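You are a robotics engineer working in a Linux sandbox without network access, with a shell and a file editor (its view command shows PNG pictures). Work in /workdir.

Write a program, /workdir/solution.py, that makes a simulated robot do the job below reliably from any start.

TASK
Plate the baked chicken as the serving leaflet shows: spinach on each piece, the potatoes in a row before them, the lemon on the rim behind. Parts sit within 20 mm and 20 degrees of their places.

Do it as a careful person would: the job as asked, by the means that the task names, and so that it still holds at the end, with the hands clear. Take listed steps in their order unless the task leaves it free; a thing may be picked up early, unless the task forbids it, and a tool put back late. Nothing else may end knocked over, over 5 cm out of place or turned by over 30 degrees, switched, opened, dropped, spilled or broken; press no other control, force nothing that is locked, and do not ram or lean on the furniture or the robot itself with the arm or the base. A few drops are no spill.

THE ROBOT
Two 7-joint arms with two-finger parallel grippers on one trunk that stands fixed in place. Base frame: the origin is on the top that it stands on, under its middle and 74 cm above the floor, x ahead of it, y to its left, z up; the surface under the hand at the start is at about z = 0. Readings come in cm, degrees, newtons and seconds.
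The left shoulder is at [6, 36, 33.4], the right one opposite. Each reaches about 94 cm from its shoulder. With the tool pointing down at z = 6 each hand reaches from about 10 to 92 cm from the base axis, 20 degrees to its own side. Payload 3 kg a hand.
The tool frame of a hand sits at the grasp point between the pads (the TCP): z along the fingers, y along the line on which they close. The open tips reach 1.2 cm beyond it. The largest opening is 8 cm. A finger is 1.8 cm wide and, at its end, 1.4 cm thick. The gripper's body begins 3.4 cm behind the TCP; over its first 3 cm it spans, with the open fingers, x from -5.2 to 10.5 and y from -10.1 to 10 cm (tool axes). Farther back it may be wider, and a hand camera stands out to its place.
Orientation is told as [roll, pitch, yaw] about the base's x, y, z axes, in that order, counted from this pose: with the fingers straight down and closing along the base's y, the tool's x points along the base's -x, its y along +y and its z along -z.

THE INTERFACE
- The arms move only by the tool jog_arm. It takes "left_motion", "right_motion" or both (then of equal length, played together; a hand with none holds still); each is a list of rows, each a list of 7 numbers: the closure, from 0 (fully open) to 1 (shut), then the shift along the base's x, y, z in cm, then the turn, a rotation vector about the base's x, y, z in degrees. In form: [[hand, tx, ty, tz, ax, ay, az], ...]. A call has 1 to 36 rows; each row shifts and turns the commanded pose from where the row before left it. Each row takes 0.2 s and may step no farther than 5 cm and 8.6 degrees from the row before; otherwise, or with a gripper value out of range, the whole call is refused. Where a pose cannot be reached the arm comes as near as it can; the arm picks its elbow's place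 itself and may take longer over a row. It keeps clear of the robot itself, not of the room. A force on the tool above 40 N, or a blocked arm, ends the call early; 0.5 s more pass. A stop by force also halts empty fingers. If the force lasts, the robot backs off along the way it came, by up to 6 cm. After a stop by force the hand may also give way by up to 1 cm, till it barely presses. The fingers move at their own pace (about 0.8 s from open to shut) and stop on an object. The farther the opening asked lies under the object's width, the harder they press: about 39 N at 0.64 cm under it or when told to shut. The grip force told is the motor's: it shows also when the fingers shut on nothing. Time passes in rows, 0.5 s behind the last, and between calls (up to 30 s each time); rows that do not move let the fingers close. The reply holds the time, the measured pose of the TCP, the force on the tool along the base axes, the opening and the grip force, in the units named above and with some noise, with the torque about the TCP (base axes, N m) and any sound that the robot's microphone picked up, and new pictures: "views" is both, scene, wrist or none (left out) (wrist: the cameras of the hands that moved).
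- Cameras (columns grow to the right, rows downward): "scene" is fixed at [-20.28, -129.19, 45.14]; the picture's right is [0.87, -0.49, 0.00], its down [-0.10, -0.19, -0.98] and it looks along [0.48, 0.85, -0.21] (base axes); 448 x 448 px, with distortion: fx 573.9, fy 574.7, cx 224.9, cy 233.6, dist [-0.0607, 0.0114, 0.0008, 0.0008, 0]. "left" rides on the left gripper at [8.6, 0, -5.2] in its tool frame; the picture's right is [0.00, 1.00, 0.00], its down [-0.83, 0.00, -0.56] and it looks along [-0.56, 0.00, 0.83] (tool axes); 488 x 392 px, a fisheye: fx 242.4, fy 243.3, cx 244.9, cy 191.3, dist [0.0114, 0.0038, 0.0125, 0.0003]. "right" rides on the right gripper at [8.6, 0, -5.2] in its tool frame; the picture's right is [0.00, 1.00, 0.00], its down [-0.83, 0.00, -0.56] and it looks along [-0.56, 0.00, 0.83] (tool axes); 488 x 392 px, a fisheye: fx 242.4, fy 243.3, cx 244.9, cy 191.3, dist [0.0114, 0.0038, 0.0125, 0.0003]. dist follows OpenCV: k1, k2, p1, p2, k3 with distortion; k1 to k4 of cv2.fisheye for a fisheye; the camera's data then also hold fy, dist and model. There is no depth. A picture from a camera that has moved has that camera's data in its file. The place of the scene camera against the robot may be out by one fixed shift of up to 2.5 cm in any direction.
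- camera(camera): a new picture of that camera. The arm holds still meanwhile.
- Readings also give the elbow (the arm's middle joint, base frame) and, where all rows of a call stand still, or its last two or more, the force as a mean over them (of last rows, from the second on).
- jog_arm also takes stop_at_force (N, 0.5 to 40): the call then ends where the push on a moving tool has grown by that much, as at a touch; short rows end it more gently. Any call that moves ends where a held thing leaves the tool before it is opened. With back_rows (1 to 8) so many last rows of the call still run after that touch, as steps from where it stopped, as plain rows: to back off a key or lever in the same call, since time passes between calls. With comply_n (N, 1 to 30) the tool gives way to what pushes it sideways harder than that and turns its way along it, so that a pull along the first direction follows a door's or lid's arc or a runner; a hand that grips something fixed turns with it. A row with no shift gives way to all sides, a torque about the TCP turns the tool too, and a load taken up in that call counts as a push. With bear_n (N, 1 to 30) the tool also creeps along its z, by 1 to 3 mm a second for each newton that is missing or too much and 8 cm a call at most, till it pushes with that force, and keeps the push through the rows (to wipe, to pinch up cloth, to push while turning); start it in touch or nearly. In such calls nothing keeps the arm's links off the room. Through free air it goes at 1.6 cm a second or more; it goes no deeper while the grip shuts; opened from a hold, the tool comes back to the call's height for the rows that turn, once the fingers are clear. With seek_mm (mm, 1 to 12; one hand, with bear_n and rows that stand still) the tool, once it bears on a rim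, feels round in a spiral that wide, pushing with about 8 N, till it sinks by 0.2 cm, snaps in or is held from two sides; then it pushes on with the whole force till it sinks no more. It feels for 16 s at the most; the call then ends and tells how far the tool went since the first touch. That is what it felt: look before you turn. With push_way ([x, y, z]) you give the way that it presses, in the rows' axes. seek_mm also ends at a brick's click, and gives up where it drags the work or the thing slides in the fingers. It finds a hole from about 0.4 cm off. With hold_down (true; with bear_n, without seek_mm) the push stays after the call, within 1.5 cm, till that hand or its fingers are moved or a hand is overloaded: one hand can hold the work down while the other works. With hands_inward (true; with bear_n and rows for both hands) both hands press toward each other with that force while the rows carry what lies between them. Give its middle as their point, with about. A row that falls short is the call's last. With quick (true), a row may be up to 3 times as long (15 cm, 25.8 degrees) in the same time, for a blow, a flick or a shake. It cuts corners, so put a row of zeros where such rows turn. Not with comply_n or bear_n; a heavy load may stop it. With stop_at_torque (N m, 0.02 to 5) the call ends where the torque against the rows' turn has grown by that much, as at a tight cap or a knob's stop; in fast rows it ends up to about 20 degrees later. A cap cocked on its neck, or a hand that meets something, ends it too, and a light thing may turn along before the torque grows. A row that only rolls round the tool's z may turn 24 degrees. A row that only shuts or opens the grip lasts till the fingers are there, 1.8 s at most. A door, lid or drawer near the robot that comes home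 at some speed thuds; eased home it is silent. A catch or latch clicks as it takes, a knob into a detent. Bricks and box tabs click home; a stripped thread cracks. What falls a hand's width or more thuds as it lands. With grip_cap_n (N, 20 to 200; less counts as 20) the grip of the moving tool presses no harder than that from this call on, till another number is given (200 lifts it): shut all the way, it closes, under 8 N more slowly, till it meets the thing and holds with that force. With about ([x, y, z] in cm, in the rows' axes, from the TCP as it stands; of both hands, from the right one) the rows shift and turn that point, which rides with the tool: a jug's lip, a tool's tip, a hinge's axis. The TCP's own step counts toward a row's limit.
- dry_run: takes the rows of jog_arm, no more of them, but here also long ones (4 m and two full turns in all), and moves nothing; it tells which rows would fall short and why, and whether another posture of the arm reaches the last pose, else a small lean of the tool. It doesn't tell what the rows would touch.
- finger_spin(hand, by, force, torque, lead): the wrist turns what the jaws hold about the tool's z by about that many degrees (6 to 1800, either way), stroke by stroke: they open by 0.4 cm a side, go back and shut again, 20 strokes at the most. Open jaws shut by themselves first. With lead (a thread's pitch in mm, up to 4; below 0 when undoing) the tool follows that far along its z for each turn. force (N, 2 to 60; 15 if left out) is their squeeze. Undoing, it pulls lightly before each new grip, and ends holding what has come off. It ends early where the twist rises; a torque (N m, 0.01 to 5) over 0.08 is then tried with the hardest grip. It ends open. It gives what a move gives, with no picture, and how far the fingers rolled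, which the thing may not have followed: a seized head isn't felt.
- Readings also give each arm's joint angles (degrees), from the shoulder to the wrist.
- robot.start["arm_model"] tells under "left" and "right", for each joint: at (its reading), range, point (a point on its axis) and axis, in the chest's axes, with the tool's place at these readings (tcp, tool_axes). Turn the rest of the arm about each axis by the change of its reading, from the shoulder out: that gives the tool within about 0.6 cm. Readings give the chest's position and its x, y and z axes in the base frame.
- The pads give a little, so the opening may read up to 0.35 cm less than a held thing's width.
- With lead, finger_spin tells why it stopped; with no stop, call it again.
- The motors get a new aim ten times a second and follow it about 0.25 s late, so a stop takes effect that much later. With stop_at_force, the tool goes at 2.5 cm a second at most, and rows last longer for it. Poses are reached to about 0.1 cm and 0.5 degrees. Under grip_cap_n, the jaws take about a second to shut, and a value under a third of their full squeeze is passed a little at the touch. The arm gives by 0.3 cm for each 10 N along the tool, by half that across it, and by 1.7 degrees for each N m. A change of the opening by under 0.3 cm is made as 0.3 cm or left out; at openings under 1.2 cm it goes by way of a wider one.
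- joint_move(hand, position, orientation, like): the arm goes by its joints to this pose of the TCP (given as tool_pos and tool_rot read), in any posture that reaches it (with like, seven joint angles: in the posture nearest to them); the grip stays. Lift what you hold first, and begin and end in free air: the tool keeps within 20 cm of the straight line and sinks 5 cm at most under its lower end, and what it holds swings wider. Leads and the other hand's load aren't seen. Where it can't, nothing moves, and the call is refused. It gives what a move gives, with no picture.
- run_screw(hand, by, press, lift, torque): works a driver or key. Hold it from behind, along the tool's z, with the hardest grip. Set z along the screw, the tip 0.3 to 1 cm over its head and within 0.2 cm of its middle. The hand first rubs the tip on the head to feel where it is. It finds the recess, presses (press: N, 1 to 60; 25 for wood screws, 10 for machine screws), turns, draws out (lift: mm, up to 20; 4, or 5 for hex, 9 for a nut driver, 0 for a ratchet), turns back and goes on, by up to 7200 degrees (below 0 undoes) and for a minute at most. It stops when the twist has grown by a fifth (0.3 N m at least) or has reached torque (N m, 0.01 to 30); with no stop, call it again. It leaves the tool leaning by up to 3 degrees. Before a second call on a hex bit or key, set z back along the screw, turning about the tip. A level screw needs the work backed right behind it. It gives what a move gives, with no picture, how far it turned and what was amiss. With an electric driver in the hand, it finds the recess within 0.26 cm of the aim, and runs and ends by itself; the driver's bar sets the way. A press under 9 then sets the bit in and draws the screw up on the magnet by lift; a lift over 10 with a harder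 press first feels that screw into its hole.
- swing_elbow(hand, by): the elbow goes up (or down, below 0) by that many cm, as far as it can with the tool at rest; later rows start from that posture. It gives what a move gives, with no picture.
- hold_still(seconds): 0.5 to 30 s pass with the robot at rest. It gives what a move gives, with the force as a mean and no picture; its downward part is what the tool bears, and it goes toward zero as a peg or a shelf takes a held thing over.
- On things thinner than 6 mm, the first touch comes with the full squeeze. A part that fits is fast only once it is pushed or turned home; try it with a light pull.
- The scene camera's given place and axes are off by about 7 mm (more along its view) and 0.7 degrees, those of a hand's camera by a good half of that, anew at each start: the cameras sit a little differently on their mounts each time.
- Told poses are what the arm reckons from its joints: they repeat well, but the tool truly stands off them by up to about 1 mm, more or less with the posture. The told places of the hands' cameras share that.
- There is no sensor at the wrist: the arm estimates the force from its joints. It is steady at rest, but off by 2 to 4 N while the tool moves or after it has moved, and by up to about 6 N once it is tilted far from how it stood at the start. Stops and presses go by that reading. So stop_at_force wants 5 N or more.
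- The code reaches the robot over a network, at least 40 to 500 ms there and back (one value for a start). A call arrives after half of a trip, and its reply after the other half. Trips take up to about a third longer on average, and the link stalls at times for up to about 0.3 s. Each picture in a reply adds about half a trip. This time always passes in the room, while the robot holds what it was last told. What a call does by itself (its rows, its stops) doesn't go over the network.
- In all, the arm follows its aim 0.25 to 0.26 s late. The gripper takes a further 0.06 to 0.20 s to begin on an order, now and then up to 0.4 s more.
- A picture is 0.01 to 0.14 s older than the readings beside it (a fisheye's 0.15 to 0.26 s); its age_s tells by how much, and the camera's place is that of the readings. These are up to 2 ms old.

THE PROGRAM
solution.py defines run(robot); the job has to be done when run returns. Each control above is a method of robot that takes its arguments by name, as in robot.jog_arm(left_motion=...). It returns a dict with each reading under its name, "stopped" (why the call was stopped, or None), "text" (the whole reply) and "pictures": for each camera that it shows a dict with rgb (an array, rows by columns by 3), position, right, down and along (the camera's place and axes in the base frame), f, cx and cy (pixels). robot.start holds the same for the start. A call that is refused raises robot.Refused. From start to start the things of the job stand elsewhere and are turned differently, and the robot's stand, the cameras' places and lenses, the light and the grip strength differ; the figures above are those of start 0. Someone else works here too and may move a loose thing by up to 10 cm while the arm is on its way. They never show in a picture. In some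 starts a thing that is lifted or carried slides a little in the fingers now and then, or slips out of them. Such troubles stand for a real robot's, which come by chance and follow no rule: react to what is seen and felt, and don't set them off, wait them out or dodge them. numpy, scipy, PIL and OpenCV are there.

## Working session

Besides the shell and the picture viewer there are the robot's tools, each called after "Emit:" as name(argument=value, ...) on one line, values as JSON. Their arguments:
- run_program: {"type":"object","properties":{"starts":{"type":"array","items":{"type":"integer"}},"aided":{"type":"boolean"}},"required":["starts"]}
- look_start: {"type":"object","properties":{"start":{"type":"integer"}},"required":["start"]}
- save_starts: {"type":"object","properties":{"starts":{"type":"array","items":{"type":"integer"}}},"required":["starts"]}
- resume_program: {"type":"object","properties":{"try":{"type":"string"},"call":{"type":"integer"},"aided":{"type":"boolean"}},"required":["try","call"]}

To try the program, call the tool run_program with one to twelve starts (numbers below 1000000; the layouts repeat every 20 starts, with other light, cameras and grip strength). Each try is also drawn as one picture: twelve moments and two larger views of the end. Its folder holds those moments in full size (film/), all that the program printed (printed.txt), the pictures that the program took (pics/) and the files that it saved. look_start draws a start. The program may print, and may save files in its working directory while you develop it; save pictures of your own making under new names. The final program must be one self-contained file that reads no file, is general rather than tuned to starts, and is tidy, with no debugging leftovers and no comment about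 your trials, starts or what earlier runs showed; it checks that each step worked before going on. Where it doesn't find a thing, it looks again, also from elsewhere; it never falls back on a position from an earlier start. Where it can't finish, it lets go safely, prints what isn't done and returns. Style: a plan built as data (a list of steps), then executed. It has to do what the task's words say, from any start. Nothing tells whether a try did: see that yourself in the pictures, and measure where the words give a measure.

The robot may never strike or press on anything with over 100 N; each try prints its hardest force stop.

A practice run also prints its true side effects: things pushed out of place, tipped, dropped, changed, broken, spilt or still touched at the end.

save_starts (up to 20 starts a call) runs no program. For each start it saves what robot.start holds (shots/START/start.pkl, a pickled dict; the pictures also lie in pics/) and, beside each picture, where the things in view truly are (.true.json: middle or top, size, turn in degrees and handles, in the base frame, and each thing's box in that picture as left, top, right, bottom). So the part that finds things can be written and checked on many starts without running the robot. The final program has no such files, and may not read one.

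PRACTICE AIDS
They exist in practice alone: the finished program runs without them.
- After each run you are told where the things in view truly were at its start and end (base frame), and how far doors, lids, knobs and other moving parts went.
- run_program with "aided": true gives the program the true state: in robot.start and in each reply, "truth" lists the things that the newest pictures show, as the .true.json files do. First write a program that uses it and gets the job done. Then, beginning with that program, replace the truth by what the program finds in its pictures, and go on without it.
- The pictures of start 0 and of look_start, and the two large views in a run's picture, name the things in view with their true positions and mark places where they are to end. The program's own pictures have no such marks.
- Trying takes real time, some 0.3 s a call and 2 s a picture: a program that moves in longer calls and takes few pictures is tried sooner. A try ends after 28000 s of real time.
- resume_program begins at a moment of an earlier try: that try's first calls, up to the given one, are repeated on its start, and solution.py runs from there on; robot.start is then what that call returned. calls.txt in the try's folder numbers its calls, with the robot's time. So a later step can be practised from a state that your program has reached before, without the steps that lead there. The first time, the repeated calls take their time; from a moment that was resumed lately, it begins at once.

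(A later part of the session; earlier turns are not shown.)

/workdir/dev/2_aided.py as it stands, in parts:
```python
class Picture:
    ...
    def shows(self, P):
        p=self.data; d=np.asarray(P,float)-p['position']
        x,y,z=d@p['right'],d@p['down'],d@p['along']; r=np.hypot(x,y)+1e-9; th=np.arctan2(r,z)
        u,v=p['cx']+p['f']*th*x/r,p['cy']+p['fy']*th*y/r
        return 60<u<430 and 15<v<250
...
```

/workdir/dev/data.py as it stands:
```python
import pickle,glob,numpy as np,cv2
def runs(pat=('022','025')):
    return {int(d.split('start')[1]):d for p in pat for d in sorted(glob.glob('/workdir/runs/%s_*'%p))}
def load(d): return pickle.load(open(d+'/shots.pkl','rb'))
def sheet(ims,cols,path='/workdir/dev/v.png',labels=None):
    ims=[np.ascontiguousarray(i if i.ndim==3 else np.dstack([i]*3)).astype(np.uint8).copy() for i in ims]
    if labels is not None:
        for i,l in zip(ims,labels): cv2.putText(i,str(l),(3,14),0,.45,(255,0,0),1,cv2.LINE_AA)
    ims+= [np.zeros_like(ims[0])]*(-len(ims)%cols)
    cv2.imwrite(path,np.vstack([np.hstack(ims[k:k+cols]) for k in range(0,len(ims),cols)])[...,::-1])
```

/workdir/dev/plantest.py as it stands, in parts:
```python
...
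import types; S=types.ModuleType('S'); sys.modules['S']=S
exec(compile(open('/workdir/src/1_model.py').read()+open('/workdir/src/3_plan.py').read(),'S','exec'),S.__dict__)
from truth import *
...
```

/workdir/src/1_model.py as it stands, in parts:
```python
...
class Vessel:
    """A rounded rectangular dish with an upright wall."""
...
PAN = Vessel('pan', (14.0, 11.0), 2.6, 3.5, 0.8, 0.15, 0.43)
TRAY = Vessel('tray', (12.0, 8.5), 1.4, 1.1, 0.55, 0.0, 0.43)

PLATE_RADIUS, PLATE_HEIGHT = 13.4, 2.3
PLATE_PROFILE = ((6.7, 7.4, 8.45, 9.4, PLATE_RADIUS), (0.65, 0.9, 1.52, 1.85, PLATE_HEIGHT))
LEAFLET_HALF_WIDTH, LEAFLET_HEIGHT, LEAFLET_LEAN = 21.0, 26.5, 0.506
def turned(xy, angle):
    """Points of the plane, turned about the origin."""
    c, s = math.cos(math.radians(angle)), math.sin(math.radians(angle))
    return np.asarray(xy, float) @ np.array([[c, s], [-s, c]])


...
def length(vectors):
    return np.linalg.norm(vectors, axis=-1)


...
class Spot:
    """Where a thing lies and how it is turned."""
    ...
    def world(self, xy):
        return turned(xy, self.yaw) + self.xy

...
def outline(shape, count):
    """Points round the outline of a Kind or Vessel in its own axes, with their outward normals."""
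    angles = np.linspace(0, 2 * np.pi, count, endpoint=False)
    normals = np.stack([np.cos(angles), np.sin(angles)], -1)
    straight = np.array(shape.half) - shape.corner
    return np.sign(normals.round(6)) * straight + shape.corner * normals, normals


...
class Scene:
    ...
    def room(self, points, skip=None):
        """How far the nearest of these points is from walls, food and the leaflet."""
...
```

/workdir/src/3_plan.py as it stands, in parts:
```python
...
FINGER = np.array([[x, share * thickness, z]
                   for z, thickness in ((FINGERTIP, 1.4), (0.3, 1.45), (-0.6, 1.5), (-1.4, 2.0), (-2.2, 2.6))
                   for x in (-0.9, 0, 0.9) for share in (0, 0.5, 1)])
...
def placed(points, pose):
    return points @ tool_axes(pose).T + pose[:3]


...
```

View /workdir/dev/v.png

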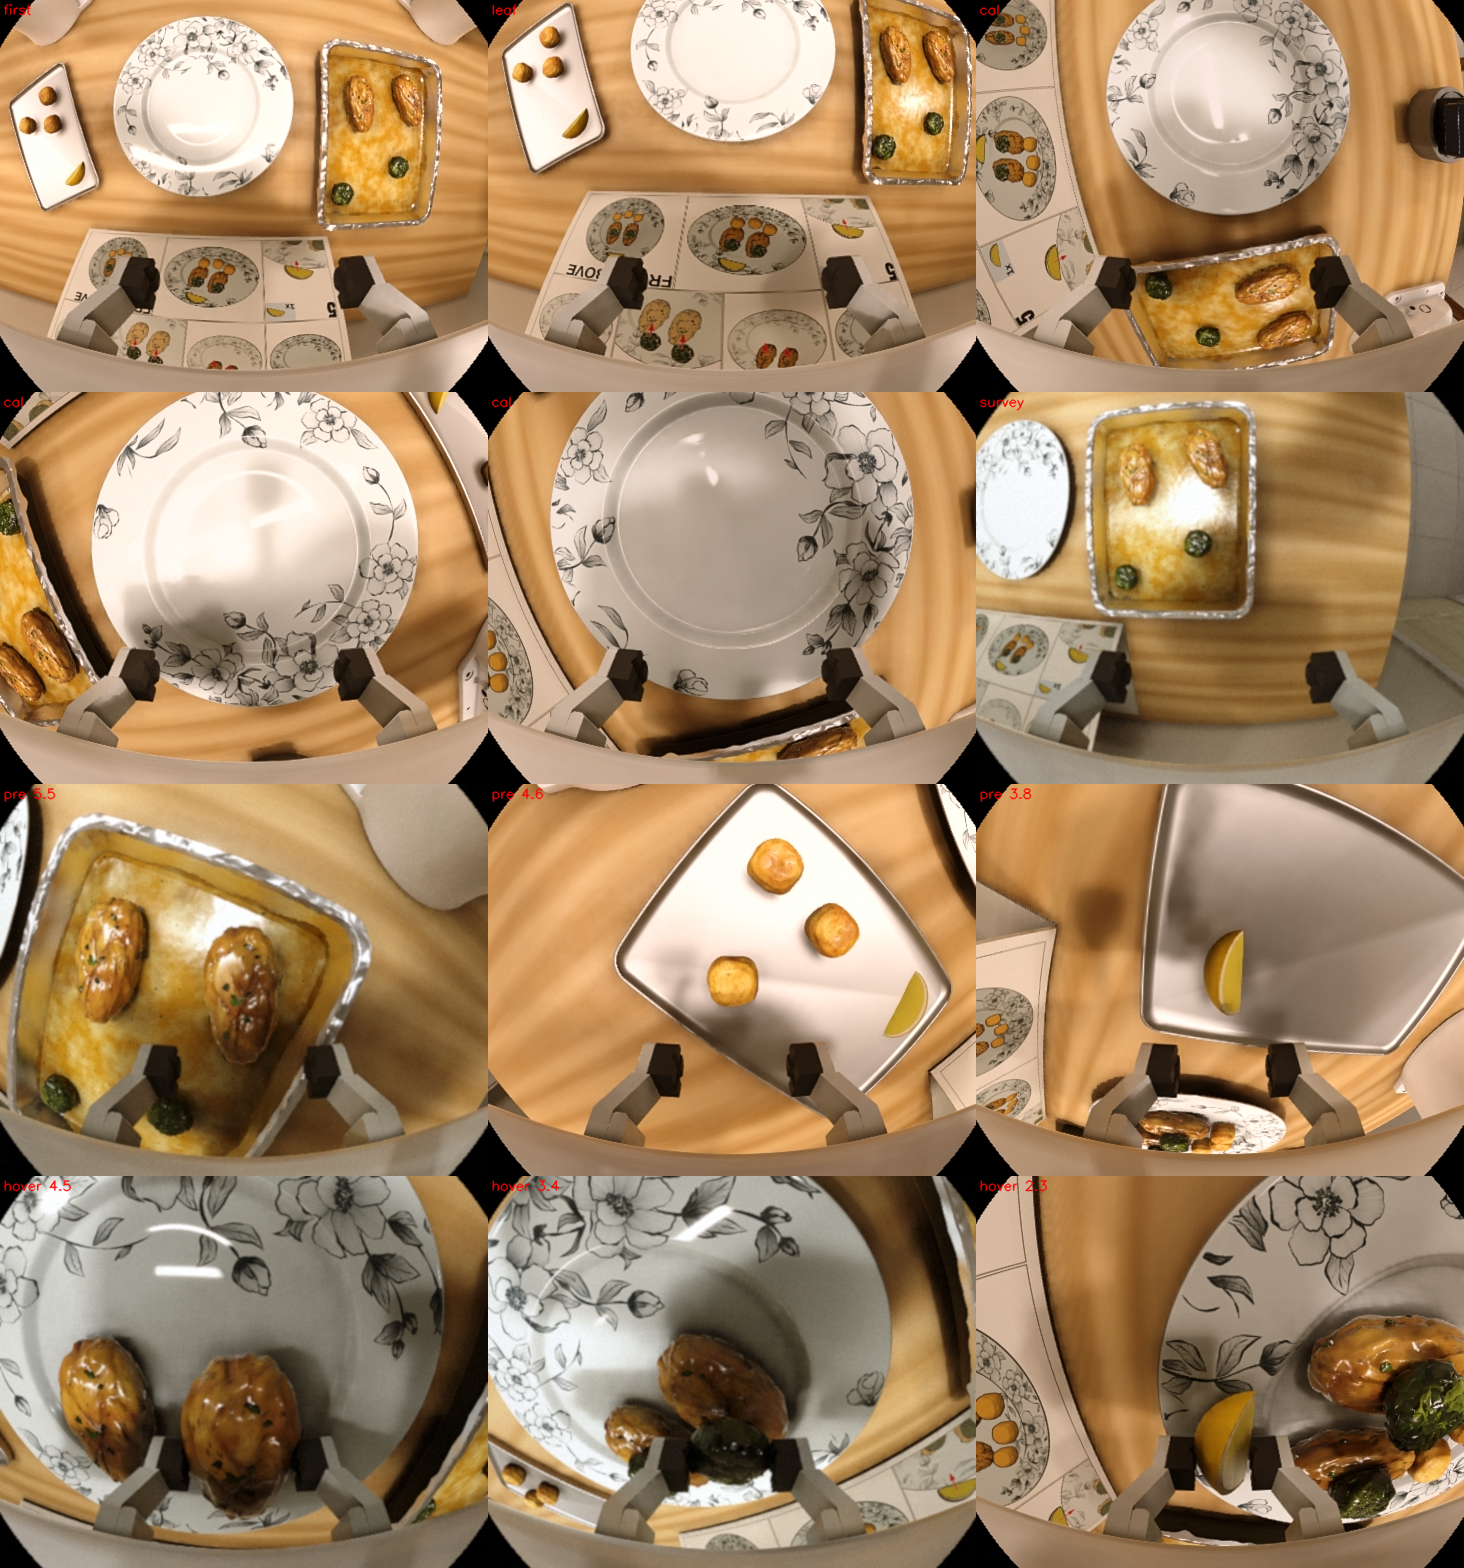

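```bash
cd /workdir; cat > src/2_vision.py <<'E'


# ------------------------------------------------------------------ pictures

FIELD_OF_VIEW = 62.0  # degrees off the camera's axis that the lens shows
PALM_ROW = 333        # the palm hides the rows from here on


@dataclass(frozen=True)
class Camera:
    """How a camera truly sits (shift and turn in its own axes), and the gains that make white white."""
    mount: tuple = (0.0,) * 6
    gains: tuple = (1.0,) * 3


class Picture:
    """A picture from a hand camera. What the hand or its load hides is NaN."""

    def __init__(self, data, camera, hidden=()):
        self.data, self.hidden = data, hidden
        self.position, self.axes = self.mounted(camera.mount)
        rows, columns = np.indices(data['rgb'].shape[:2])
        blind = np.uint8((np.hypot(columns - data['cx'], rows - data['cy']) > data['f'] * math.radians(FIELD_OF_VIEW))
                         | (rows >= PALM_ROW))
        for points in hidden:
            cv2.fillConvexPoly(blind, cv2.convexHull(np.int32(self.pixels(points))), 1)
        self.rgb = np.float32(data['rgb']) * np.float32(camera.gains) / 255
        self.rgb[cv2.dilate(blind, np.ones((9, 9))) > 0] = np.nan
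        red, _, blue = np.moveaxis(self.rgb, -1, 0)
        self.whiteness = 2 * blue - red
        self.warmth = (red - blue) / (red + blue + 0.08)

    def mounted(self, mount):
        """The camera's position and axes if it sits like this."""
        told = np.array([self.data[axis] for axis in ('right', 'down', 'along')], float)
        return self.data['position'] + np.dot(mount[:3], told), Rotation.from_rotvec(mount[3:], degrees=True).as_matrix() @ told

    def pixels(self, points):
        x, y, z = np.moveaxis((points - self.position) @ self.axes.T, -1, 0)
        aside = np.hypot(x, y) + 1e-9
        angle = np.arctan2(aside, z)
        bent = np.minimum(angle, 1.4)
        scale = angle * np.polyval([*self.data['dist'][::-1], 1], bent * bent) / aside
        return np.stack([self.data['cx'] + self.data['f'] * scale * x, self.data['cy'] + self.data['fy'] * scale * y], -1)

    def sample(self, image, points):
        """The values of an image of this picture at a grid of points in the room."""
        return cv2.remap(image, np.float32(self.pixels(points)), None, cv2.INTER_LINEAR, borderValue=(np.nan,) * 3)

    def edges(self, image, points, normals, reach):
        """Where an image falls most steeply along each normal, as points, with the steepness per cm."""
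        steps = np.linspace(-reach, reach, 25)
        profiles = self.sample(image, points[:, None] + steps[:, None] * normals[:, None])
        fall = -np.gradient(cv2.GaussianBlur(profiles, (5, 1), 0), steps, axis=1)
        seen = np.isfinite(fall).all(1)
        fall, rows = np.nan_to_num(fall), np.arange(len(points))
        peak = 1 + fall[:, 1:-1].argmax(1)
        before, top, after = (fall[rows, peak + k] for k in (-1, 0, 1))
        offset = steps[peak] + (steps[1] - steps[0]) * np.clip((after - before) / (4 * top - 2 * before - 2 * after + 1e-9), -1, 1)
        return points + offset[:, None] * normals, top * seen


def at_height(xy, z):
    return np.concatenate([xy, np.broadcast_to(z, xy.shape[:-1])[..., None]], -1)


def grid(middle, half, step):
    """A square of points round a middle; x grows with the rows and y with the columns."""
    steps = step * np.arange(-round(half / step), round(half / step) + 1)
    return np.stack(np.meshgrid(steps, steps, indexing='ij'), -1) + middle


def contrast(image, inside, outside, least_seen):
    """At each point, the image's mean under one mask less that under another; NaN where too little shows."""
    seen = np.float32(np.isfinite(image))
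    means = []
    for mask in (inside, outside):
        kernel = np.float32(mask / mask.sum())
        total, share = (cv2.filter2D(layer, -1, kernel, borderType=cv2.BORDER_CONSTANT) for layer in (np.nan_to_num(image), seen))
        means.append(np.where(share > least_seen, total / np.maximum(share, 1e-3), np.nan))
    return means[0] - means[1]


# ------------------------------------------------------------------ finding the dishes

def rim_points(picture, dish, spot, reach):
    """Points on a dish's outer edge near where it is thought to be, and the share of the edge that they cover."""
    ring, normals = outline(dish, 160)
    points, steepness = picture.edges(picture.whiteness, at_height(spot.world(ring), dish.height),
                                      at_height(turned(normals, spot.yaw), 0.0), reach)
    return points[steepness > 0.25]


def calibrated(pictures, plate):
    """The camera whose pictures agree best on one round, white plate."""
    guess = np.r_[np.zeros(6), plate.xy, 0.0]
    camera = Camera(gains=tuple(white_gains(pictures, plate)))
    for reach in (1.5, 0.6, 0.4):
        pictures = [Picture(picture.data, camera, picture.hidden) for picture in pictures]
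        sights = [(rim_points(picture, PLATE, Spot(guess[6:8], 0), reach) - picture.position) @ picture.axes.T
                  for picture in pictures]

        def misfit(values):
            parts = [values[:6] / [0.4, 0.4, 0.4, 0.5, 0.5, 0.5]]
            for picture, sight in zip(pictures, sights):
                position, axes = picture.mounted(values[:6])
                rays = sight @ axes
                points = position + rays * (PLATE.height - position[2]) / rays[:, 2:]
                parts.append(((length(points[:, :2] - values[6:8]) - PLATE.corner) / length(sight) * 242 - values[8]) / 0.5)
            return np.concatenate(parts)

        fit = least_squares(misfit, guess, loss='cauchy')
        guess = fit.x
        camera = replace(camera, mount=tuple(guess[:6]))
    return camera, guess, fit


def white_gains(pictures, plate):
    """The gains that make the plate's well grey."""
    well = at_height(grid(plate.xy, 5.0, 0.25), PLATE_PROFILE[1][0])
    colours = np.vstack([picture.sample(np.float32(picture.data['rgb']), well).reshape(-1, 3) for picture in pictures])
    colours = colours[colours.max(1) < 240]
    return np.median(colours.mean(1, keepdims=True) / colours, 0)
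E
python3 - <<'E'
p='/workdir/src/1_model.py'; s=open(p).read()
s=s.replace("""TRAY = Vessel('tray', (12.0, 8.5), 1.4, 1.1, 0.55, 0.0, 0.43)

PLATE_RADIUS, PLATE_HEIGHT = 13.4, 2.3
""","""TRAY = Vessel('tray', (12.0, 8.5), 1.4, 1.1, 0.55, 0.0, 0.43)
PLATE_RADIUS, PLATE_HEIGHT = 13.4, 2.3
PLATE = Vessel('plate', (PLATE_RADIUS,) * 2, PLATE_RADIUS, PLATE_HEIGHT, 0.0, 0.0, 0.65)
""")
open(p,'w').write(s)
E
cat > dev/h.py <<'E'
import sys,time; sys.path.insert(0,'/workdir/dev')
from data import *
for f in ('1_model','2_vision','3_plan'): exec(compile(open('/workdir/src/%s.py'%f).read(),f,'exec'))
np.set_printoptions(precision=2,suppress=True,linewidth=170)
def T(s,n): return [t for t in s['truth'] if n in t['name'] and t['centre'][2]>-5]
def spot(t,add=90): return Spot(np.array(t['centre'][:2],float),t['yaw']+add)
def fingers(s):
    f=np.vstack([FINGER,[[x,y,-3.4] for x in (-1.2,1.2) for y in (0,3.2)]])+[0,s['opening']/2,0]
    return [placed(f*[1,k,1],s['pose']) for k in (1,-1)]
def pic(s,cam=Camera()): return Picture(s['pic'],cam,fingers(s))
E
python3 - <<'E'
exec(open('/workdir/dev/h.py').read())
C={}
for st,d in runs().items():
    S=load(d)
    for h in ('left','right'):
        V=[s for s in S if s['tag']=='cal' and s['hand']==h]; pl=spot(T(V[0],'plate')[0]); t=time.time()
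        cam,g,fit=calibrated([pic(s) for s in V],Spot(pl.xy+[.5,-.4],0)); C[st,h]=(cam.mount,cam.gains)
        print(st,h[0],len(V),g[:6],g[6:8]-pl.xy,'bias %.2f'%g[8],'rms %.2f n %d'%(np.median(abs(fit.fun))*.5,len(fit.fun)),np.array(cam.gains),'%.1fs'%(time.time()-t))
pickle.dump(C,open('/workdir/dev/cams.pkl','wb'))
E
```

```text
40 l 5 [-0.19 -0.05  0.58  0.47 -0.13  0.65] [0.06 0.07] bias -0.85 rms 0.18 n 638 [1.02 0.97 1.01] 0.2s
40 r 5 [ 0.24  0.18 -0.84  0.69 -0.14 -0.15] [ 0.   -0.12] bias -0.97 rms 0.16 n 649 [1.02 0.98 1.  ] 0.2s
41 l 5 [ 0.09 -0.24 -0.13  0.02 -0.51  0.62] [0.06 0.03] bias -0.81 rms 0.23 n 663 [1.01 0.97 1.02] 0.2s
41 r 5 [ 0.24  0.52 -0.89  0.04 -0.22 -0.24] [-0.02  0.04] bias -0.73 rms 0.21 n 650 [1.   0.98 1.02] 0.2s
42 l 5 [-0.31 -0.06  0.22  0.43 -0.07 -0.64] [ 0.01 -0.12] bias -0.80 rms 0.20 n 644 [1.02 0.99 0.99] 0.2s
42 r 5 [ 0.04  0.   -0.77  0.57 -0.04  0.6 ] [-0.14 -0.09] bias -0.67 rms 0.21 n 659 [1.01 0.99 1.  ] 0.2s
43 l 5 [-0.01  0.16 -0.    0.07 -0.68  0.24] [0.04 0.01] bias -0.68 rms 0.20 n 641 [0.97 0.98 1.04] 0.2s
43 r 5 [-0.03  0.31 -0.13 -0.01 -0.04 -0.2 ] [0.08 0.07] bias -0.80 rms 0.19 n 645 [0.91 1.   1.11] 0.2s
44 l 5 [-0.49  0.06  0.11  0.23  0.   -0.07] [0.16 0.01] bias -0.97 rms 0.24 n 645 [1.02 0.98 1.  ] 0.2s
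44 r 5 [-0.06  0.12 -0.6   0.4   0.07  0.03] [-0.01 -0.1 ] bias -0.64 rms 0.26 n 659 [1.   0.99 1.01] 0.2s
45 l 5 [ 0.01 -0.46  0.23  0.18 -0.03 -0.3 ] [ 0.01 -0.06] bias -0.87 rms 0.24 n 659 [1.05 0.97 0.98] 0.2s
45 r 5 [ 0.06  0.54 -0.21 -0.11 -0.14 -0.  ] [0.02 0.09] bias -0.55 rms 0.20 n 638 [1.05 0.98 0.97] 0.2s
46 l 5 [ 0.32  0.42 -0.45 -0.06 -0.22  0.27] [ 0.15 -0.11] bias -0.55 rms 0.16 n 646 [1.02 0.98 1.  ] 0.2s
46 r 5 [-0.07 -0.11 -0.44 -0.36 -0.25  0.07] [-0.05 -0.15] bias -0.77 rms 0.18 n 665 [1.   0.99 1.01] 0.2s
47 l 5 [-0.33  0.07  0.4  -0.    0.42 -0.02] [ 0.04 -0.  ] bias -0.60 rms 0.23 n 640 [1.06 0.99 0.95] 0.2s
47 r 5 [-0.12  0.34 -1.29  0.3  -0.39  0.34] [-0.06 -0.08] bias -0.57 rms 0.22 n 660 [1.08 1.   0.94] 0.2s
48 l 5 [-0.21  0.   -0.99  0.63 -0.22  0.2 ] [ 0.   -0.04] bias -0.42 rms 0.20 n 663 [0.94 1.   1.08] 0.2s
48 r 5 [-0.21  0.3  -0.9  -0.22 -0.13 -0.21] [-0.12  0.04] bias -0.66 rms 0.20 n 661 [0.97 0.98 1.05] 0.2s
49 l 5 [-0.01  0.34 -0.09  0.34 -0.12 -0.04] [-0.09 -0.  ] bias -0.66 rms 0.20 n 637 [0.99 0.96 1.05] 0.2s
49 r 5 [-0.1  -0.25  0.37  0.64 -0.04 -0.34] [0.02 0.01] bias -0.68 rms 0.19 n 640 [1.   0.97 1.03] 0.2s
50 l 5 [-0.24 -0.29 -0.36  0.55 -0.26  0.15] [-0.01 -0.07] bias -0.69 rms 0.22 n 666 [1.01 0.98 1.01] 0.2s
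50 r 5 [-0.23 -0.11 -0.18  0.56 -0.42  0.02] [0.04 0.01] bias -0.80 rms 0.16 n 648 [1.02 0.98 1.  ] 0.2s
51 l 5 [ 0.02 -0.51 -0.22  0.19 -0.21  0.68] [-0.04  0.06] bias -0.90 rms 0.23 n 666 [1.01 0.98 1.01] 0.2s
51 r 5 [ 0.43  0.07 -0.86  0.07 -0.   -0.33] [0.04 0.08] bias -0.87 rms 0.16 n 666 [1.03 0.98 0.99] 0.2s
52 l 5 [ 0.27 -0.04 -0.57  0.34 -0.27  0.39] [-0.09 -0.01] bias -0.98 rms 0.21 n 661 [1.13 0.97 0.93] 0.2s
52 r 5 [ 0.31  0.45 -0.25  0.2  -0.37 -0.31] [-0.06  0.  ] bias -0.68 rms 0.19 n 637 [1.07 0.97 0.97] 0.2s
53 l 5 [ 0.07  0.21  0.14 -0.21 -0.13 -0.  ] [-0.04  0.02] bias -0.66 rms 0.18 n 645 [1.01 0.99 1.  ] 0.2s
53 r 5 [-0.17  0.24  0.24  0.28  0.14 -0.63] [ 0.01 -0.09] bias -0.68 rms 0.17 n 630 [1.05 0.99 0.96] 0.2s
54 l 5 [-0.63  0.16 -0.63  0.38 -1.28 -0.05] [0.01 0.08] bias -0.79 rms 0.20 n 649 [1.03 0.98 0.99] 0.2s
54 r 5 [-0.03 -0.26 -0.26  0.36  0.22 -0.41] [-0.07 -0.07] bias -0.71 rms 0.18 n 657 [1.01 0.98 1.  ] 0.2s
55 l 5 [ 0.24 -0.25 -0.32  0.15 -0.36  0.24] [0.02 0.11] bias -0.82 rms 0.19 n 662 [1.01 0.97 1.01] 0.2s
55 r 5 [ 0.26  0.11 -0.16 -0.04  0.25 -0.02] [-0.06 -0.04] bias -0.66 rms 0.21 n 646 [1.   0.98 1.02] 0.2s
56 l 5 [ 0.28  0.02 -0.09  0.52  0.24 -0.09] [0.03 0.1 ] bias -0.70 rms 0.19 n 642 [1.04 0.97 0.99] 0.2s
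56 r 5 [-0.07 -0.12 -0.45 -0.22 -0.43 -0.19] [-0.06 -0.03] bias -0.72 rms 0.14 n 669 [1.02 0.99 0.99] 0.2s
57 l 5 [ 0.12 -0.42 -0.79 -0.08 -0.12 -0.07] [-0.    0.07] bias -0.83 rms 0.17 n 676 [0.99 0.99 1.02] 0.2s
57 r 5 [-0.17 -0.07 -0.63  0.84 -0.61 -0.13] [0.07 0.02] bias -0.65 rms 0.20 n 656 [0.95 0.99 1.06] 0.2s
58 l 5 [-0.32 -0.08 -0.49  0.37 -0.1  -0.12] [-0.11 -0.11] bias -0.63 rms 0.21 n 666 [1.01 0.98 1.01] 0.2s
58 r 5 [-0.07 -0.16 -1.05  0.09 -0.28  0.38] [0.01 0.01] bias -0.69 rms 0.20 n 671 [1.   0.98 1.02] 0.2s
59 l 5 [-0.29 -0.21 -1.05  0.5  -0.69  0.12] [-0.15  0.08] bias -0.78 rms 0.20 n 673 [0.99 0.98 1.04] 0.2s
59 r 5 [-0.03  0.12 -0.23  0.04 -0.13 -0.33] [0.04 0.  ] bias -0.59 rms 0.17 n 649 [0.99 0.98 1.03] 0.2s
```

```bash
cd /workdir; ls; ls src dev | head -100; cat src/1_model.py
```

```text
dev
pics
runs
shots
solution.py
src
start0
dev:
2_aided.py
base.py
build.py
cam.py
cams.pkl
data.py
debug.py
exp_grip.py
exp_grip2.py
exp_lemon.py
grips.sh
gt.py
h.py
hist.py
kin.py
layouts.py
leaf.png
lem.py
m_left.png
m_right.png
m_scene.png
mont.py
plantest.py
rect.png
showlem.sh
slips.py
truth.py
v.png
views.png

src:
1_model.py
2_vision.py
3_plan.py
4_job.py
"""Plate the baked chicken as the serving leaflet shows.

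Lengths are in cm and angles in degrees, in the base frame. A pose of a hand is the array
[x, y, z, roll, pitch, yaw]. Everything is found with the two hand cameras.
"""
import itertools
import math
from dataclasses import dataclass, replace

import cv2
import numpy as np
from scipy.optimize import least_squares
from scipy.spatial.transform import Rotation


# ------------------------------------------------------------------ the things and the plan

@dataclass(frozen=True)
class Kind:
    """A kind of food. Its x axis runs along its length; it is gripped across its width."""
    name: str
    count: int
    half: tuple          # half length and half width
    corner: float        # radius of the outline's corners
    height: float
    repeat: int          # the turn after which it looks the same
    grip_width: float    # the opening at which the pads press gently
    grip_heights: tuple  # of the TCP over its underside, best first
    grip_shifts: tuple   # of the TCP along the pads, best first


CHICKEN = Kind('chicken', 2, (4.4, 2.3), 2.1, 2.6, 360, 4.25, (2.15, 2.45), (0, -0.8, 0.8))
SPINACH = Kind('spinach', 2, (1.8, 1.8), 1.8, 1.7, 15, 3.24, (1.6, 1.85), (0, -0.4, 0.4))
POTATO = Kind('potato', 3, (1.6, 1.6), 1.0, 2.5, 90, 2.86, (2.3, 1.9), (0,))
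LEMON = Kind('lemon', 1, (3.0, 1.2), 1.1, 1.9, 360, 2.1, (1.2,), (0,))
KINDS = (CHICKEN, SPINACH, POTATO, LEMON)


@dataclass(frozen=True)
class Step:
    """Put a piece so far ahead of and to the left of the plate's middle, turned by so much."""
    name: str
    kind: Kind
    ahead: float
    left: float
    turn: float = 0.0
    needs: tuple = ()


PLAN = [
    Step('right chicken', CHICKEN, 2.7, -3.45),
    Step('left chicken', CHICKEN, 2.7, 3.45),
    Step('right spinach', SPINACH, 2.7, -3.45, needs=('right chicken',)),
    Step('left spinach', SPINACH, 2.7, 3.45, needs=('left chicken',)),
    Step('left potato', POTATO, -4.1, 3.9),
    Step('right potato', POTATO, -4.1, -3.9),
    Step('middle potato', POTATO, -5.3, 0.0),
    Step('lemon', LEMON, 10.4, 0.0, turn=-90.0),
]


@dataclass(frozen=True)
class Vessel:
    """A rounded rectangular dish with an upright wall."""
    name: str
    half: tuple
    corner: float
    height: float
    wall: float   # from the outer edge to the inner face, at the top
    draft: float  # how much the inner face comes in for each cm down
    floor: float


PAN = Vessel('pan', (14.0, 11.0), 2.6, 3.5, 0.8, 0.15, 0.43)
TRAY = Vessel('tray', (12.0, 8.5), 1.4, 1.1, 0.55, 0.0, 0.43)
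PLATE_RADIUS, PLATE_HEIGHT = 13.4, 2.3
PLATE = Vessel('plate', (PLATE_RADIUS,) * 2, PLATE_RADIUS, PLATE_HEIGHT, 0.0, 0.0, 0.65)
PLATE_PROFILE = ((6.7, 7.4, 8.45, 9.4, PLATE_RADIUS), (0.65, 0.9, 1.52, 1.85, PLATE_HEIGHT))
LEAFLET_HALF_WIDTH, LEAFLET_HEIGHT, LEAFLET_LEAN = 21.0, 26.5, 0.506


def turned(xy, angle):
    """Points of the plane, turned about the origin."""
    c, s = math.cos(math.radians(angle)), math.sin(math.radians(angle))
    return np.asarray(xy, float) @ np.array([[c, s], [-s, c]])


def wrapped(angle, period=360):
    return (angle + period / 2) % period - period / 2


def length(vectors):
    return np.linalg.norm(vectors, axis=-1)


@dataclass(frozen=True, eq=False)
class Spot:
    """Where a thing lies and how it is turned."""
    xy: np.ndarray
    yaw: float

    def local(self, xy):
        return turned(np.asarray(xy)[..., :2] - self.xy, -self.yaw)

    def world(self, xy):
        return turned(xy, self.yaw) + self.xy

    def outside(self, shape, xy):
        """How far points are outside the outline of a Kind or Vessel lying here."""
        q = np.abs(self.local(xy)) - shape.half + shape.corner
        return length(np.maximum(q, 0)) + np.minimum(q.max(-1), 0) - shape.corner


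@dataclass(frozen=True, eq=False)
class Food(Spot):
    kind: Kind
    z: float = 0.0        # of its underside
    slope: float = 0.0    # of what it lies on, across its width
    score: float = 0.0    # how clearly it was seen


def outline(shape, count):
    """Points round the outline of a Kind or Vessel in its own axes, with their outward normals."""
    angles = np.linspace(0, 2 * np.pi, count, endpoint=False)
    normals = np.stack([np.cos(angles), np.sin(angles)], -1)
    straight = np.array(shape.half) - shape.corner
    return np.sign(normals.round(6)) * straight + shape.corner * normals, normals


def lump(kind, rings):
    """Points on a rounded lump, from rings given as height and share of the full outline."""
    ring = outline(kind, 20)[0]
    return np.array([[*(share * xy), z] for z, share in rings for xy in ring])


def wedge(kind, angle):
    """Points on a wedge that lies on one cut face, its straight edge along x and its rind to +y."""
    (a, b), arc = kind.half, np.linspace(-np.pi / 2, np.pi / 2, 17)
    return np.array([[a * math.sin(t), 2 * b * math.cos(t) * math.cos(turn) - b, 2 * b * math.cos(t) * math.sin(turn)]
                     for t in arc for turn in np.radians(np.linspace(0, angle, 4))])


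BODIES = {CHICKEN: lump(CHICKEN, ((0.1, 0.9), (1.0, 1.0), (2.3, 0.72))),
          SPINACH: lump(SPINACH, ((0.1, 0.9), (0.7, 1.0), (1.5, 0.6))),
          POTATO: lump(POTATO, ((0.1, 0.8), (1.2, 1.0), (2.4, 0.7))),
          LEMON: wedge(LEMON, 52)}


def gap(beside, above):
    """The distance from an upright block, given how far points are beside and above it."""
    return np.where((beside > 0) & (above > 0), np.hypot(beside, above), np.maximum(beside, above))


class Scene:
    """What is known of the table top."""

    def __init__(self):
        self.plate = None    # yaw: the way from the potatoes' side to the lemon's
        self.leaflet = None  # the middle of its foot, facing along -x
        self.vessels = {}
        self.foods = []

    def floor(self, xy):
        """The height of the table or of the dish under these points."""
        xy = np.asarray(xy)[..., :2]
        z = np.zeros(xy.shape[:-1])
        for vessel, spot in self.vessels.items():
            z = np.where(spot.outside(vessel, xy) < -vessel.wall, vessel.floor, z)
        if self.plate is not None:
            r = length(xy - self.plate.xy)
            z = np.where(r < PLATE_RADIUS, np.interp(r, *PLATE_PROFILE), z)
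        return z

    def resting(self, kind, xy, yaw, score=0.0):
        """A piece as it lies at this place; spinach may lie on chicken."""
        spot = Spot(np.asarray(xy, float), yaw)
        for under in self.foods:
            if kind is SPINACH and under.kind is CHICKEN and under.outside(CHICKEN, spot.xy) < -0.3:
                return Food(spot.xy, yaw, kind, under.z + CHICKEN.height, 0.0, score)
        feet = 0.7 * np.array(kind.half) * [[1, 0], [-1, 0], [0, 1], [0, -1]]
        z = self.floor(spot.world(feet))
        slope = math.degrees(math.atan2(z[2] - z[3], 2 * feet[2, 1]))
        return Food(spot.xy, yaw, kind, max(z[:2].mean(), z[2:].mean()), slope, score)

    def room(self, points, skip=None):
        """How far the nearest of these points is from walls, food and the leaflet."""
        z = points[:, 2]
        gaps = [np.array([10.0])]
        for vessel, spot in self.vessels.items():
            out = spot.outside(vessel, points)
            inner = -vessel.wall - vessel.draft * np.maximum(vessel.height - z, 0)
            gaps.append(gap(np.maximum(out, inner - out), z - vessel.height))
        if self.plate is not None:
            out = length(points[:, :2] - self.plate.xy) - PLATE_RADIUS
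            gaps.append(gap(out, z - PLATE_HEIGHT)[out > 0])
        if self.leaflet is not None:
            x, y = self.leaflet.local(points).T
            before = (LEAFLET_LEAN * z - x) / math.hypot(1, LEAFLET_LEAN)
            gaps.append(gap(gap(before, np.abs(y) - LEAFLET_HALF_WIDTH), z - LEAFLET_HEIGHT))
        for food in self.foods:
            if food is not skip:
                gaps.append(gap(food.outside(food.kind, points), z - food.z - food.kind.height))
        return float(np.concatenate(gaps).min())

    def headroom(self, points):
        """How far the lowest of these points is above the table or the dish under it."""
        return float((points[:, 2] - self.floor(points)).min())

    def place(self, step):
        """The piece of a step as it is to lie; spinach goes on the chicken as that lies."""
        xy = self.plate.world([step.ahead, step.left])
        if step.kind is SPINACH:
            for under in self.foods:
                if under.kind is CHICKEN and length(under.xy - xy) < 2.0:
                    xy = under.xy
        return self.resting(step.kind, xy, self.plate.yaw + step.turn)

    def served(self, step, reach=1.1, turn=12.0):
        """The piece that lies at the place of a step, or None."""
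        place = self.place(step)
        for food in self.foods:
            if (food.kind is step.kind and length(food.xy - place.xy) < reach
                    and abs(wrapped(food.yaw - place.yaw, food.kind.repeat)) < turn):
                return food
        return None
```

```bash
cd /workdir; cat src/2_vision.py; cat dev/2_aided.py; cat dev/h.py; cat dev/debug.py; cat dev/build.py
```

```text
# ------------------------------------------------------------------ pictures

FIELD_OF_VIEW = 62.0  # degrees off the camera's axis that the lens shows
PALM_ROW = 333        # the palm hides the rows from here on


@dataclass(frozen=True)
class Camera:
    """How a camera truly sits (shift and turn in its own axes), and the gains that make white white."""
    mount: tuple = (0.0,) * 6
    gains: tuple = (1.0,) * 3


class Picture:
    """A picture from a hand camera. What the hand or its load hides is NaN."""

    def __init__(self, data, camera, hidden=()):
        self.data, self.hidden = data, hidden
        self.position, self.axes = self.mounted(camera.mount)
        rows, columns = np.indices(data['rgb'].shape[:2])
        blind = np.uint8((np.hypot(columns - data['cx'], rows - data['cy']) > data['f'] * math.radians(FIELD_OF_VIEW))
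                         | (rows >= PALM_ROW))
        for points in hidden:
            cv2.fillConvexPoly(blind, cv2.convexHull(np.int32(self.pixels(points))), 1)
        self.rgb = np.float32(data['rgb']) * np.float32(camera.gains) / 255
        self.rgb[cv2.dilate(blind, np.ones((9, 9))) > 0] = np.nan
        red, _, blue = np.moveaxis(self.rgb, -1, 0)
        self.whiteness = 2 * blue - red
        self.warmth = (red - blue) / (red + blue + 0.08)

    def mounted(self, mount):
        """The camera's position and axes if it sits like this."""
        told = np.array([self.data[axis] for axis in ('right', 'down', 'along')], float)
        return self.data['position'] + np.dot(mount[:3], told), Rotation.from_rotvec(mount[3:], degrees=True).as_matrix() @ told

    def pixels(self, points):
        x, y, z = np.moveaxis((points - self.position) @ self.axes.T, -1, 0)
        aside = np.hypot(x, y) + 1e-9
        angle = np.arctan2(aside, z)
        bent = np.minimum(angle, 1.4)
        scale = angle * np.polyval([*self.data['dist'][::-1], 1], bent * bent) / aside
        return np.stack([self.data['cx'] + self.data['f'] * scale * x, self.data['cy'] + self.data['fy'] * scale * y], -1)

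    def sample(self, image, points):
        """The values of an image of this picture at a grid of points in the room."""
        return cv2.remap(image, np.float32(self.pixels(points)), None, cv2.INTER_LINEAR, borderValue=(np.nan,) * 3)

    def edges(self, image, points, normals, reach):
        """Where an image falls most steeply along each normal, as points, with the steepness per cm."""
        steps = np.linspace(-reach, reach, 25)
        profiles = self.sample(image, points[:, None] + steps[:, None] * normals[:, None])
        fall = -np.gradient(cv2.GaussianBlur(profiles, (5, 1), 0), steps, axis=1)
        seen = np.isfinite(fall).all(1)
        fall, rows = np.nan_to_num(fall), np.arange(len(points))
        peak = 1 + fall[:, 1:-1].argmax(1)
        before, top, after = (fall[rows, peak + k] for k in (-1, 0, 1))
        offset = steps[peak] + (steps[1] - steps[0]) * np.clip((after - before) / (4 * top - 2 * before - 2 * after + 1e-9), -1, 1)
        return points + offset[:, None] * normals, top * seen


def at_height(xy, z):
    return np.concatenate([xy, np.broadcast_to(z, xy.shape[:-1])[..., None]], -1)


def grid(middle, half, step):
    """A square of points round a middle; x grows with the rows and y with the columns."""
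    steps = step * np.arange(-round(half / step), round(half / step) + 1)
    return np.stack(np.meshgrid(steps, steps, indexing='ij'), -1) + middle


def contrast(image, inside, outside, least_seen):
    """At each point, the image's mean under one mask less that under another; NaN where too little shows."""
    seen = np.float32(np.isfinite(image))
    means = []
    for mask in (inside, outside):
        kernel = np.float32(mask / mask.sum())
        total, share = (cv2.filter2D(layer, -1, kernel, borderType=cv2.BORDER_CONSTANT) for layer in (np.nan_to_num(image), seen))
        means.append(np.where(share > least_seen, total / np.maximum(share, 1e-3), np.nan))
    return means[0] - means[1]


# ------------------------------------------------------------------ finding the dishes

def rim_points(picture, dish, spot, reach):
    """Points on a dish's outer edge near where it is thought to be, and the share of the edge that they cover."""
    ring, normals = outline(dish, 160)
    points, steepness = picture.edges(picture.whiteness, at_height(spot.world(ring), dish.height),
                                      at_height(turned(normals, spot.yaw), 0.0), reach)
    return points[steepness > 0.25]


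def calibrated(pictures, plate):
    """The camera whose pictures agree best on one round, white plate."""
    guess = np.r_[np.zeros(6), plate.xy, 0.0]
    camera = Camera(gains=tuple(white_gains(pictures, plate)))
    for reach in (1.5, 0.6, 0.4):
        pictures = [Picture(picture.data, camera, picture.hidden) for picture in pictures]
        sights = [(rim_points(picture, PLATE, Spot(guess[6:8], 0), reach) - picture.position) @ picture.axes.T
                  for picture in pictures]

        def misfit(values):
            parts = [values[:6] / [0.4, 0.4, 0.4, 0.5, 0.5, 0.5]]
            for picture, sight in zip(pictures, sights):
                position, axes = picture.mounted(values[:6])
                rays = sight @ axes
                points = position + rays * (PLATE.height - position[2]) / rays[:, 2:]
                parts.append(((length(points[:, :2] - values[6:8]) - PLATE.corner) / length(sight) * 242 - values[8]) / 0.5)
            return np.concatenate(parts)

        fit = least_squares(misfit, guess, loss='cauchy')
        guess = fit.x
        camera = replace(camera, mount=tuple(guess[:6]))
    return camera, guess, fit


def white_gains(pictures, plate):
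    """The gains that make the plate's well grey."""
    well = at_height(grid(plate.xy, 5.0, 0.25), PLATE_PROFILE[1][0])
    colours = np.vstack([picture.sample(np.float32(picture.data['rgb']), well).reshape(-1, 3) for picture in pictures])
    colours = colours[colours.max(1) < 240]
    return np.median(colours.mean(1, keepdims=True) / colours, 0)

class Picture:
    def __init__(self, data, mount, truth=None):
        self.data, self.truth = data, [t for t in truth if t['centre'][2]>-5]
    def shows(self, P):
        p=self.data; d=np.asarray(P,float)-p['position']
        x,y,z=d@p['right'],d@p['down'],d@p['along']; r=np.hypot(x,y)+1e-9; th=np.arctan2(r,z)
        u,v=p['cx']+p['f']*th*x/r,p['cy']+p['fy']*th*y/r
        return 60<u<430 and 15<v<250
def observe(scene, picture):
    for t in picture.truth:
        n=t['name']; xy=np.array(t['centre'][:2],float)
        if 'plate' in n: scene.plate=Spot(xy,t['yaw']+90)
        elif 'leaflet' in n: sp=Spot(xy,t['yaw']+90); scene.leaflet=Spot(sp.world([-9.65,0]),sp.yaw)
        elif 'pan' in n: scene.vessels[PAN]=Spot(xy,t['yaw']+90)
        elif 'tray' in n: scene.vessels[TRAY]=Spot(xy,t['yaw']+90)
    scene.foods=[f for f in scene.foods if not picture.shows([*f.xy,f.z+1])]
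    for k in KINDS:
        for t in picture.truth:
            if k.name in t['name'] and picture.shows(t['centre']):
                scene.foods=[f for f in scene.foods if f.kind is not k or length(f.xy-t['centre'][:2])>1.5]
                scene.foods.append(scene.resting(k,t['centre'][:2],t['yaw']))
        while sum(f.kind is k for f in scene.foods)>k.count: scene.foods.remove([f for f in scene.foods if f.kind is k][0])
def confirm(scene, picture, food):
    for t in picture.truth:
        if food.kind.name in t['name'] and length(food.xy-t['centre'][:2])<.8: return scene.resting(food.kind,t['centre'][:2],food.yaw+wrapped(t['yaw']-food.yaw))
def follow_plate(scene, picture):
    for t in picture.truth:
        if 'plate' in t['name'] and length(scene.plate.xy-t['centre'][:2])>.5:
            scene.plate=Spot(np.array(t['centre'][:2],float),t['yaw']+90); return True
    return False
import sys,time; sys.path.insert(0,'/workdir/dev')
from data import *
for f in ('1_model','2_vision','3_plan'): exec(compile(open('/workdir/src/%s.py'%f).read(),f,'exec'))
np.set_printoptions(precision=2,suppress=True,linewidth=170)
def T(s,n): return [t for t in s['truth'] if n in t['name'] and t['centre'][2]>-5]
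def spot(t,add=90): return Spot(np.array(t['centre'][:2],float),t['yaw']+add)
def fingers(s):
    f=np.vstack([FINGER,[[x,y,-3.4] for x in (-1.2,1.2) for y in (0,3.2)]])+[0,s['opening']/2,0]
    return [placed(f*[1,k,1],s['pose']) for k in (1,-1)]
def pic(s,cam=Camera()): return Picture(s['pic'],cam,fingers(s))

import pickle as _pk, time as _tm
_SHOTS=[]; _LOG=[]
def LOG(*a): _LOG.append(' '.join(str(x) for x in a))
def KEEP(job,hand,reply,tag):
    _SHOTS.append(dict(tag=tag,hand=hand,pic=reply['pictures'][hand],truth=reply.get('truth'),pose=job.hands.pose(hand),opening=job.hands.readings[hand+'_opening'],mount=job.mounts.get(hand),log=len(_LOG)))
    _LOG.append('  [%d %s t=%s]'%(len(_SHOTS)-1,tag,job.hands.readings.get('time')))
def FINISH(job):
    _pk.dump(_SHOTS,open('shots.pkl','wb')); open('log.txt','w').write('\n'.join(_LOG)+'\n')
    o=[]
    for st in PLAN:
        f=job.scene.plate and job.scene.served(st,3,180)
        if f: o.append('%s %.1f,%.1f/%d'%(st.kind.name[0],*job.scene.plate.local(f.xy),wrapped(f.yaw-job.scene.plate.yaw-st.turn,f.kind.repeat)))
    print(' '.join(o),'| pics',len(_SHOTS),'cpu %.0f'%_tm.process_time(),{k:sum(l.startswith(k) for l in _LOG) for k in ('stop','jump','lost','gone','no','miss','dry') if any(l.startswith(k) for l in _LOG)})
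import sys,re
mode=sys.argv[1]
R=lambda p:open('/workdir/'+p).read()
vis=R('dev/2_aided.py') if mode=='aided' else R('src/2_vision.py')
s=R('src/1_model.py')+vis+R('src/3_plan.py')+R('src/4_job.py')
if mode=='final':
    s=''.join(l for l in s.splitlines(True) if not l.rstrip().endswith('#D'))
else: s+=R('dev/debug.py')
open('/workdir/solution.py','w').write(s); compile(s,'solution.py','exec'); print(len(s.splitlines()),'lines')
```

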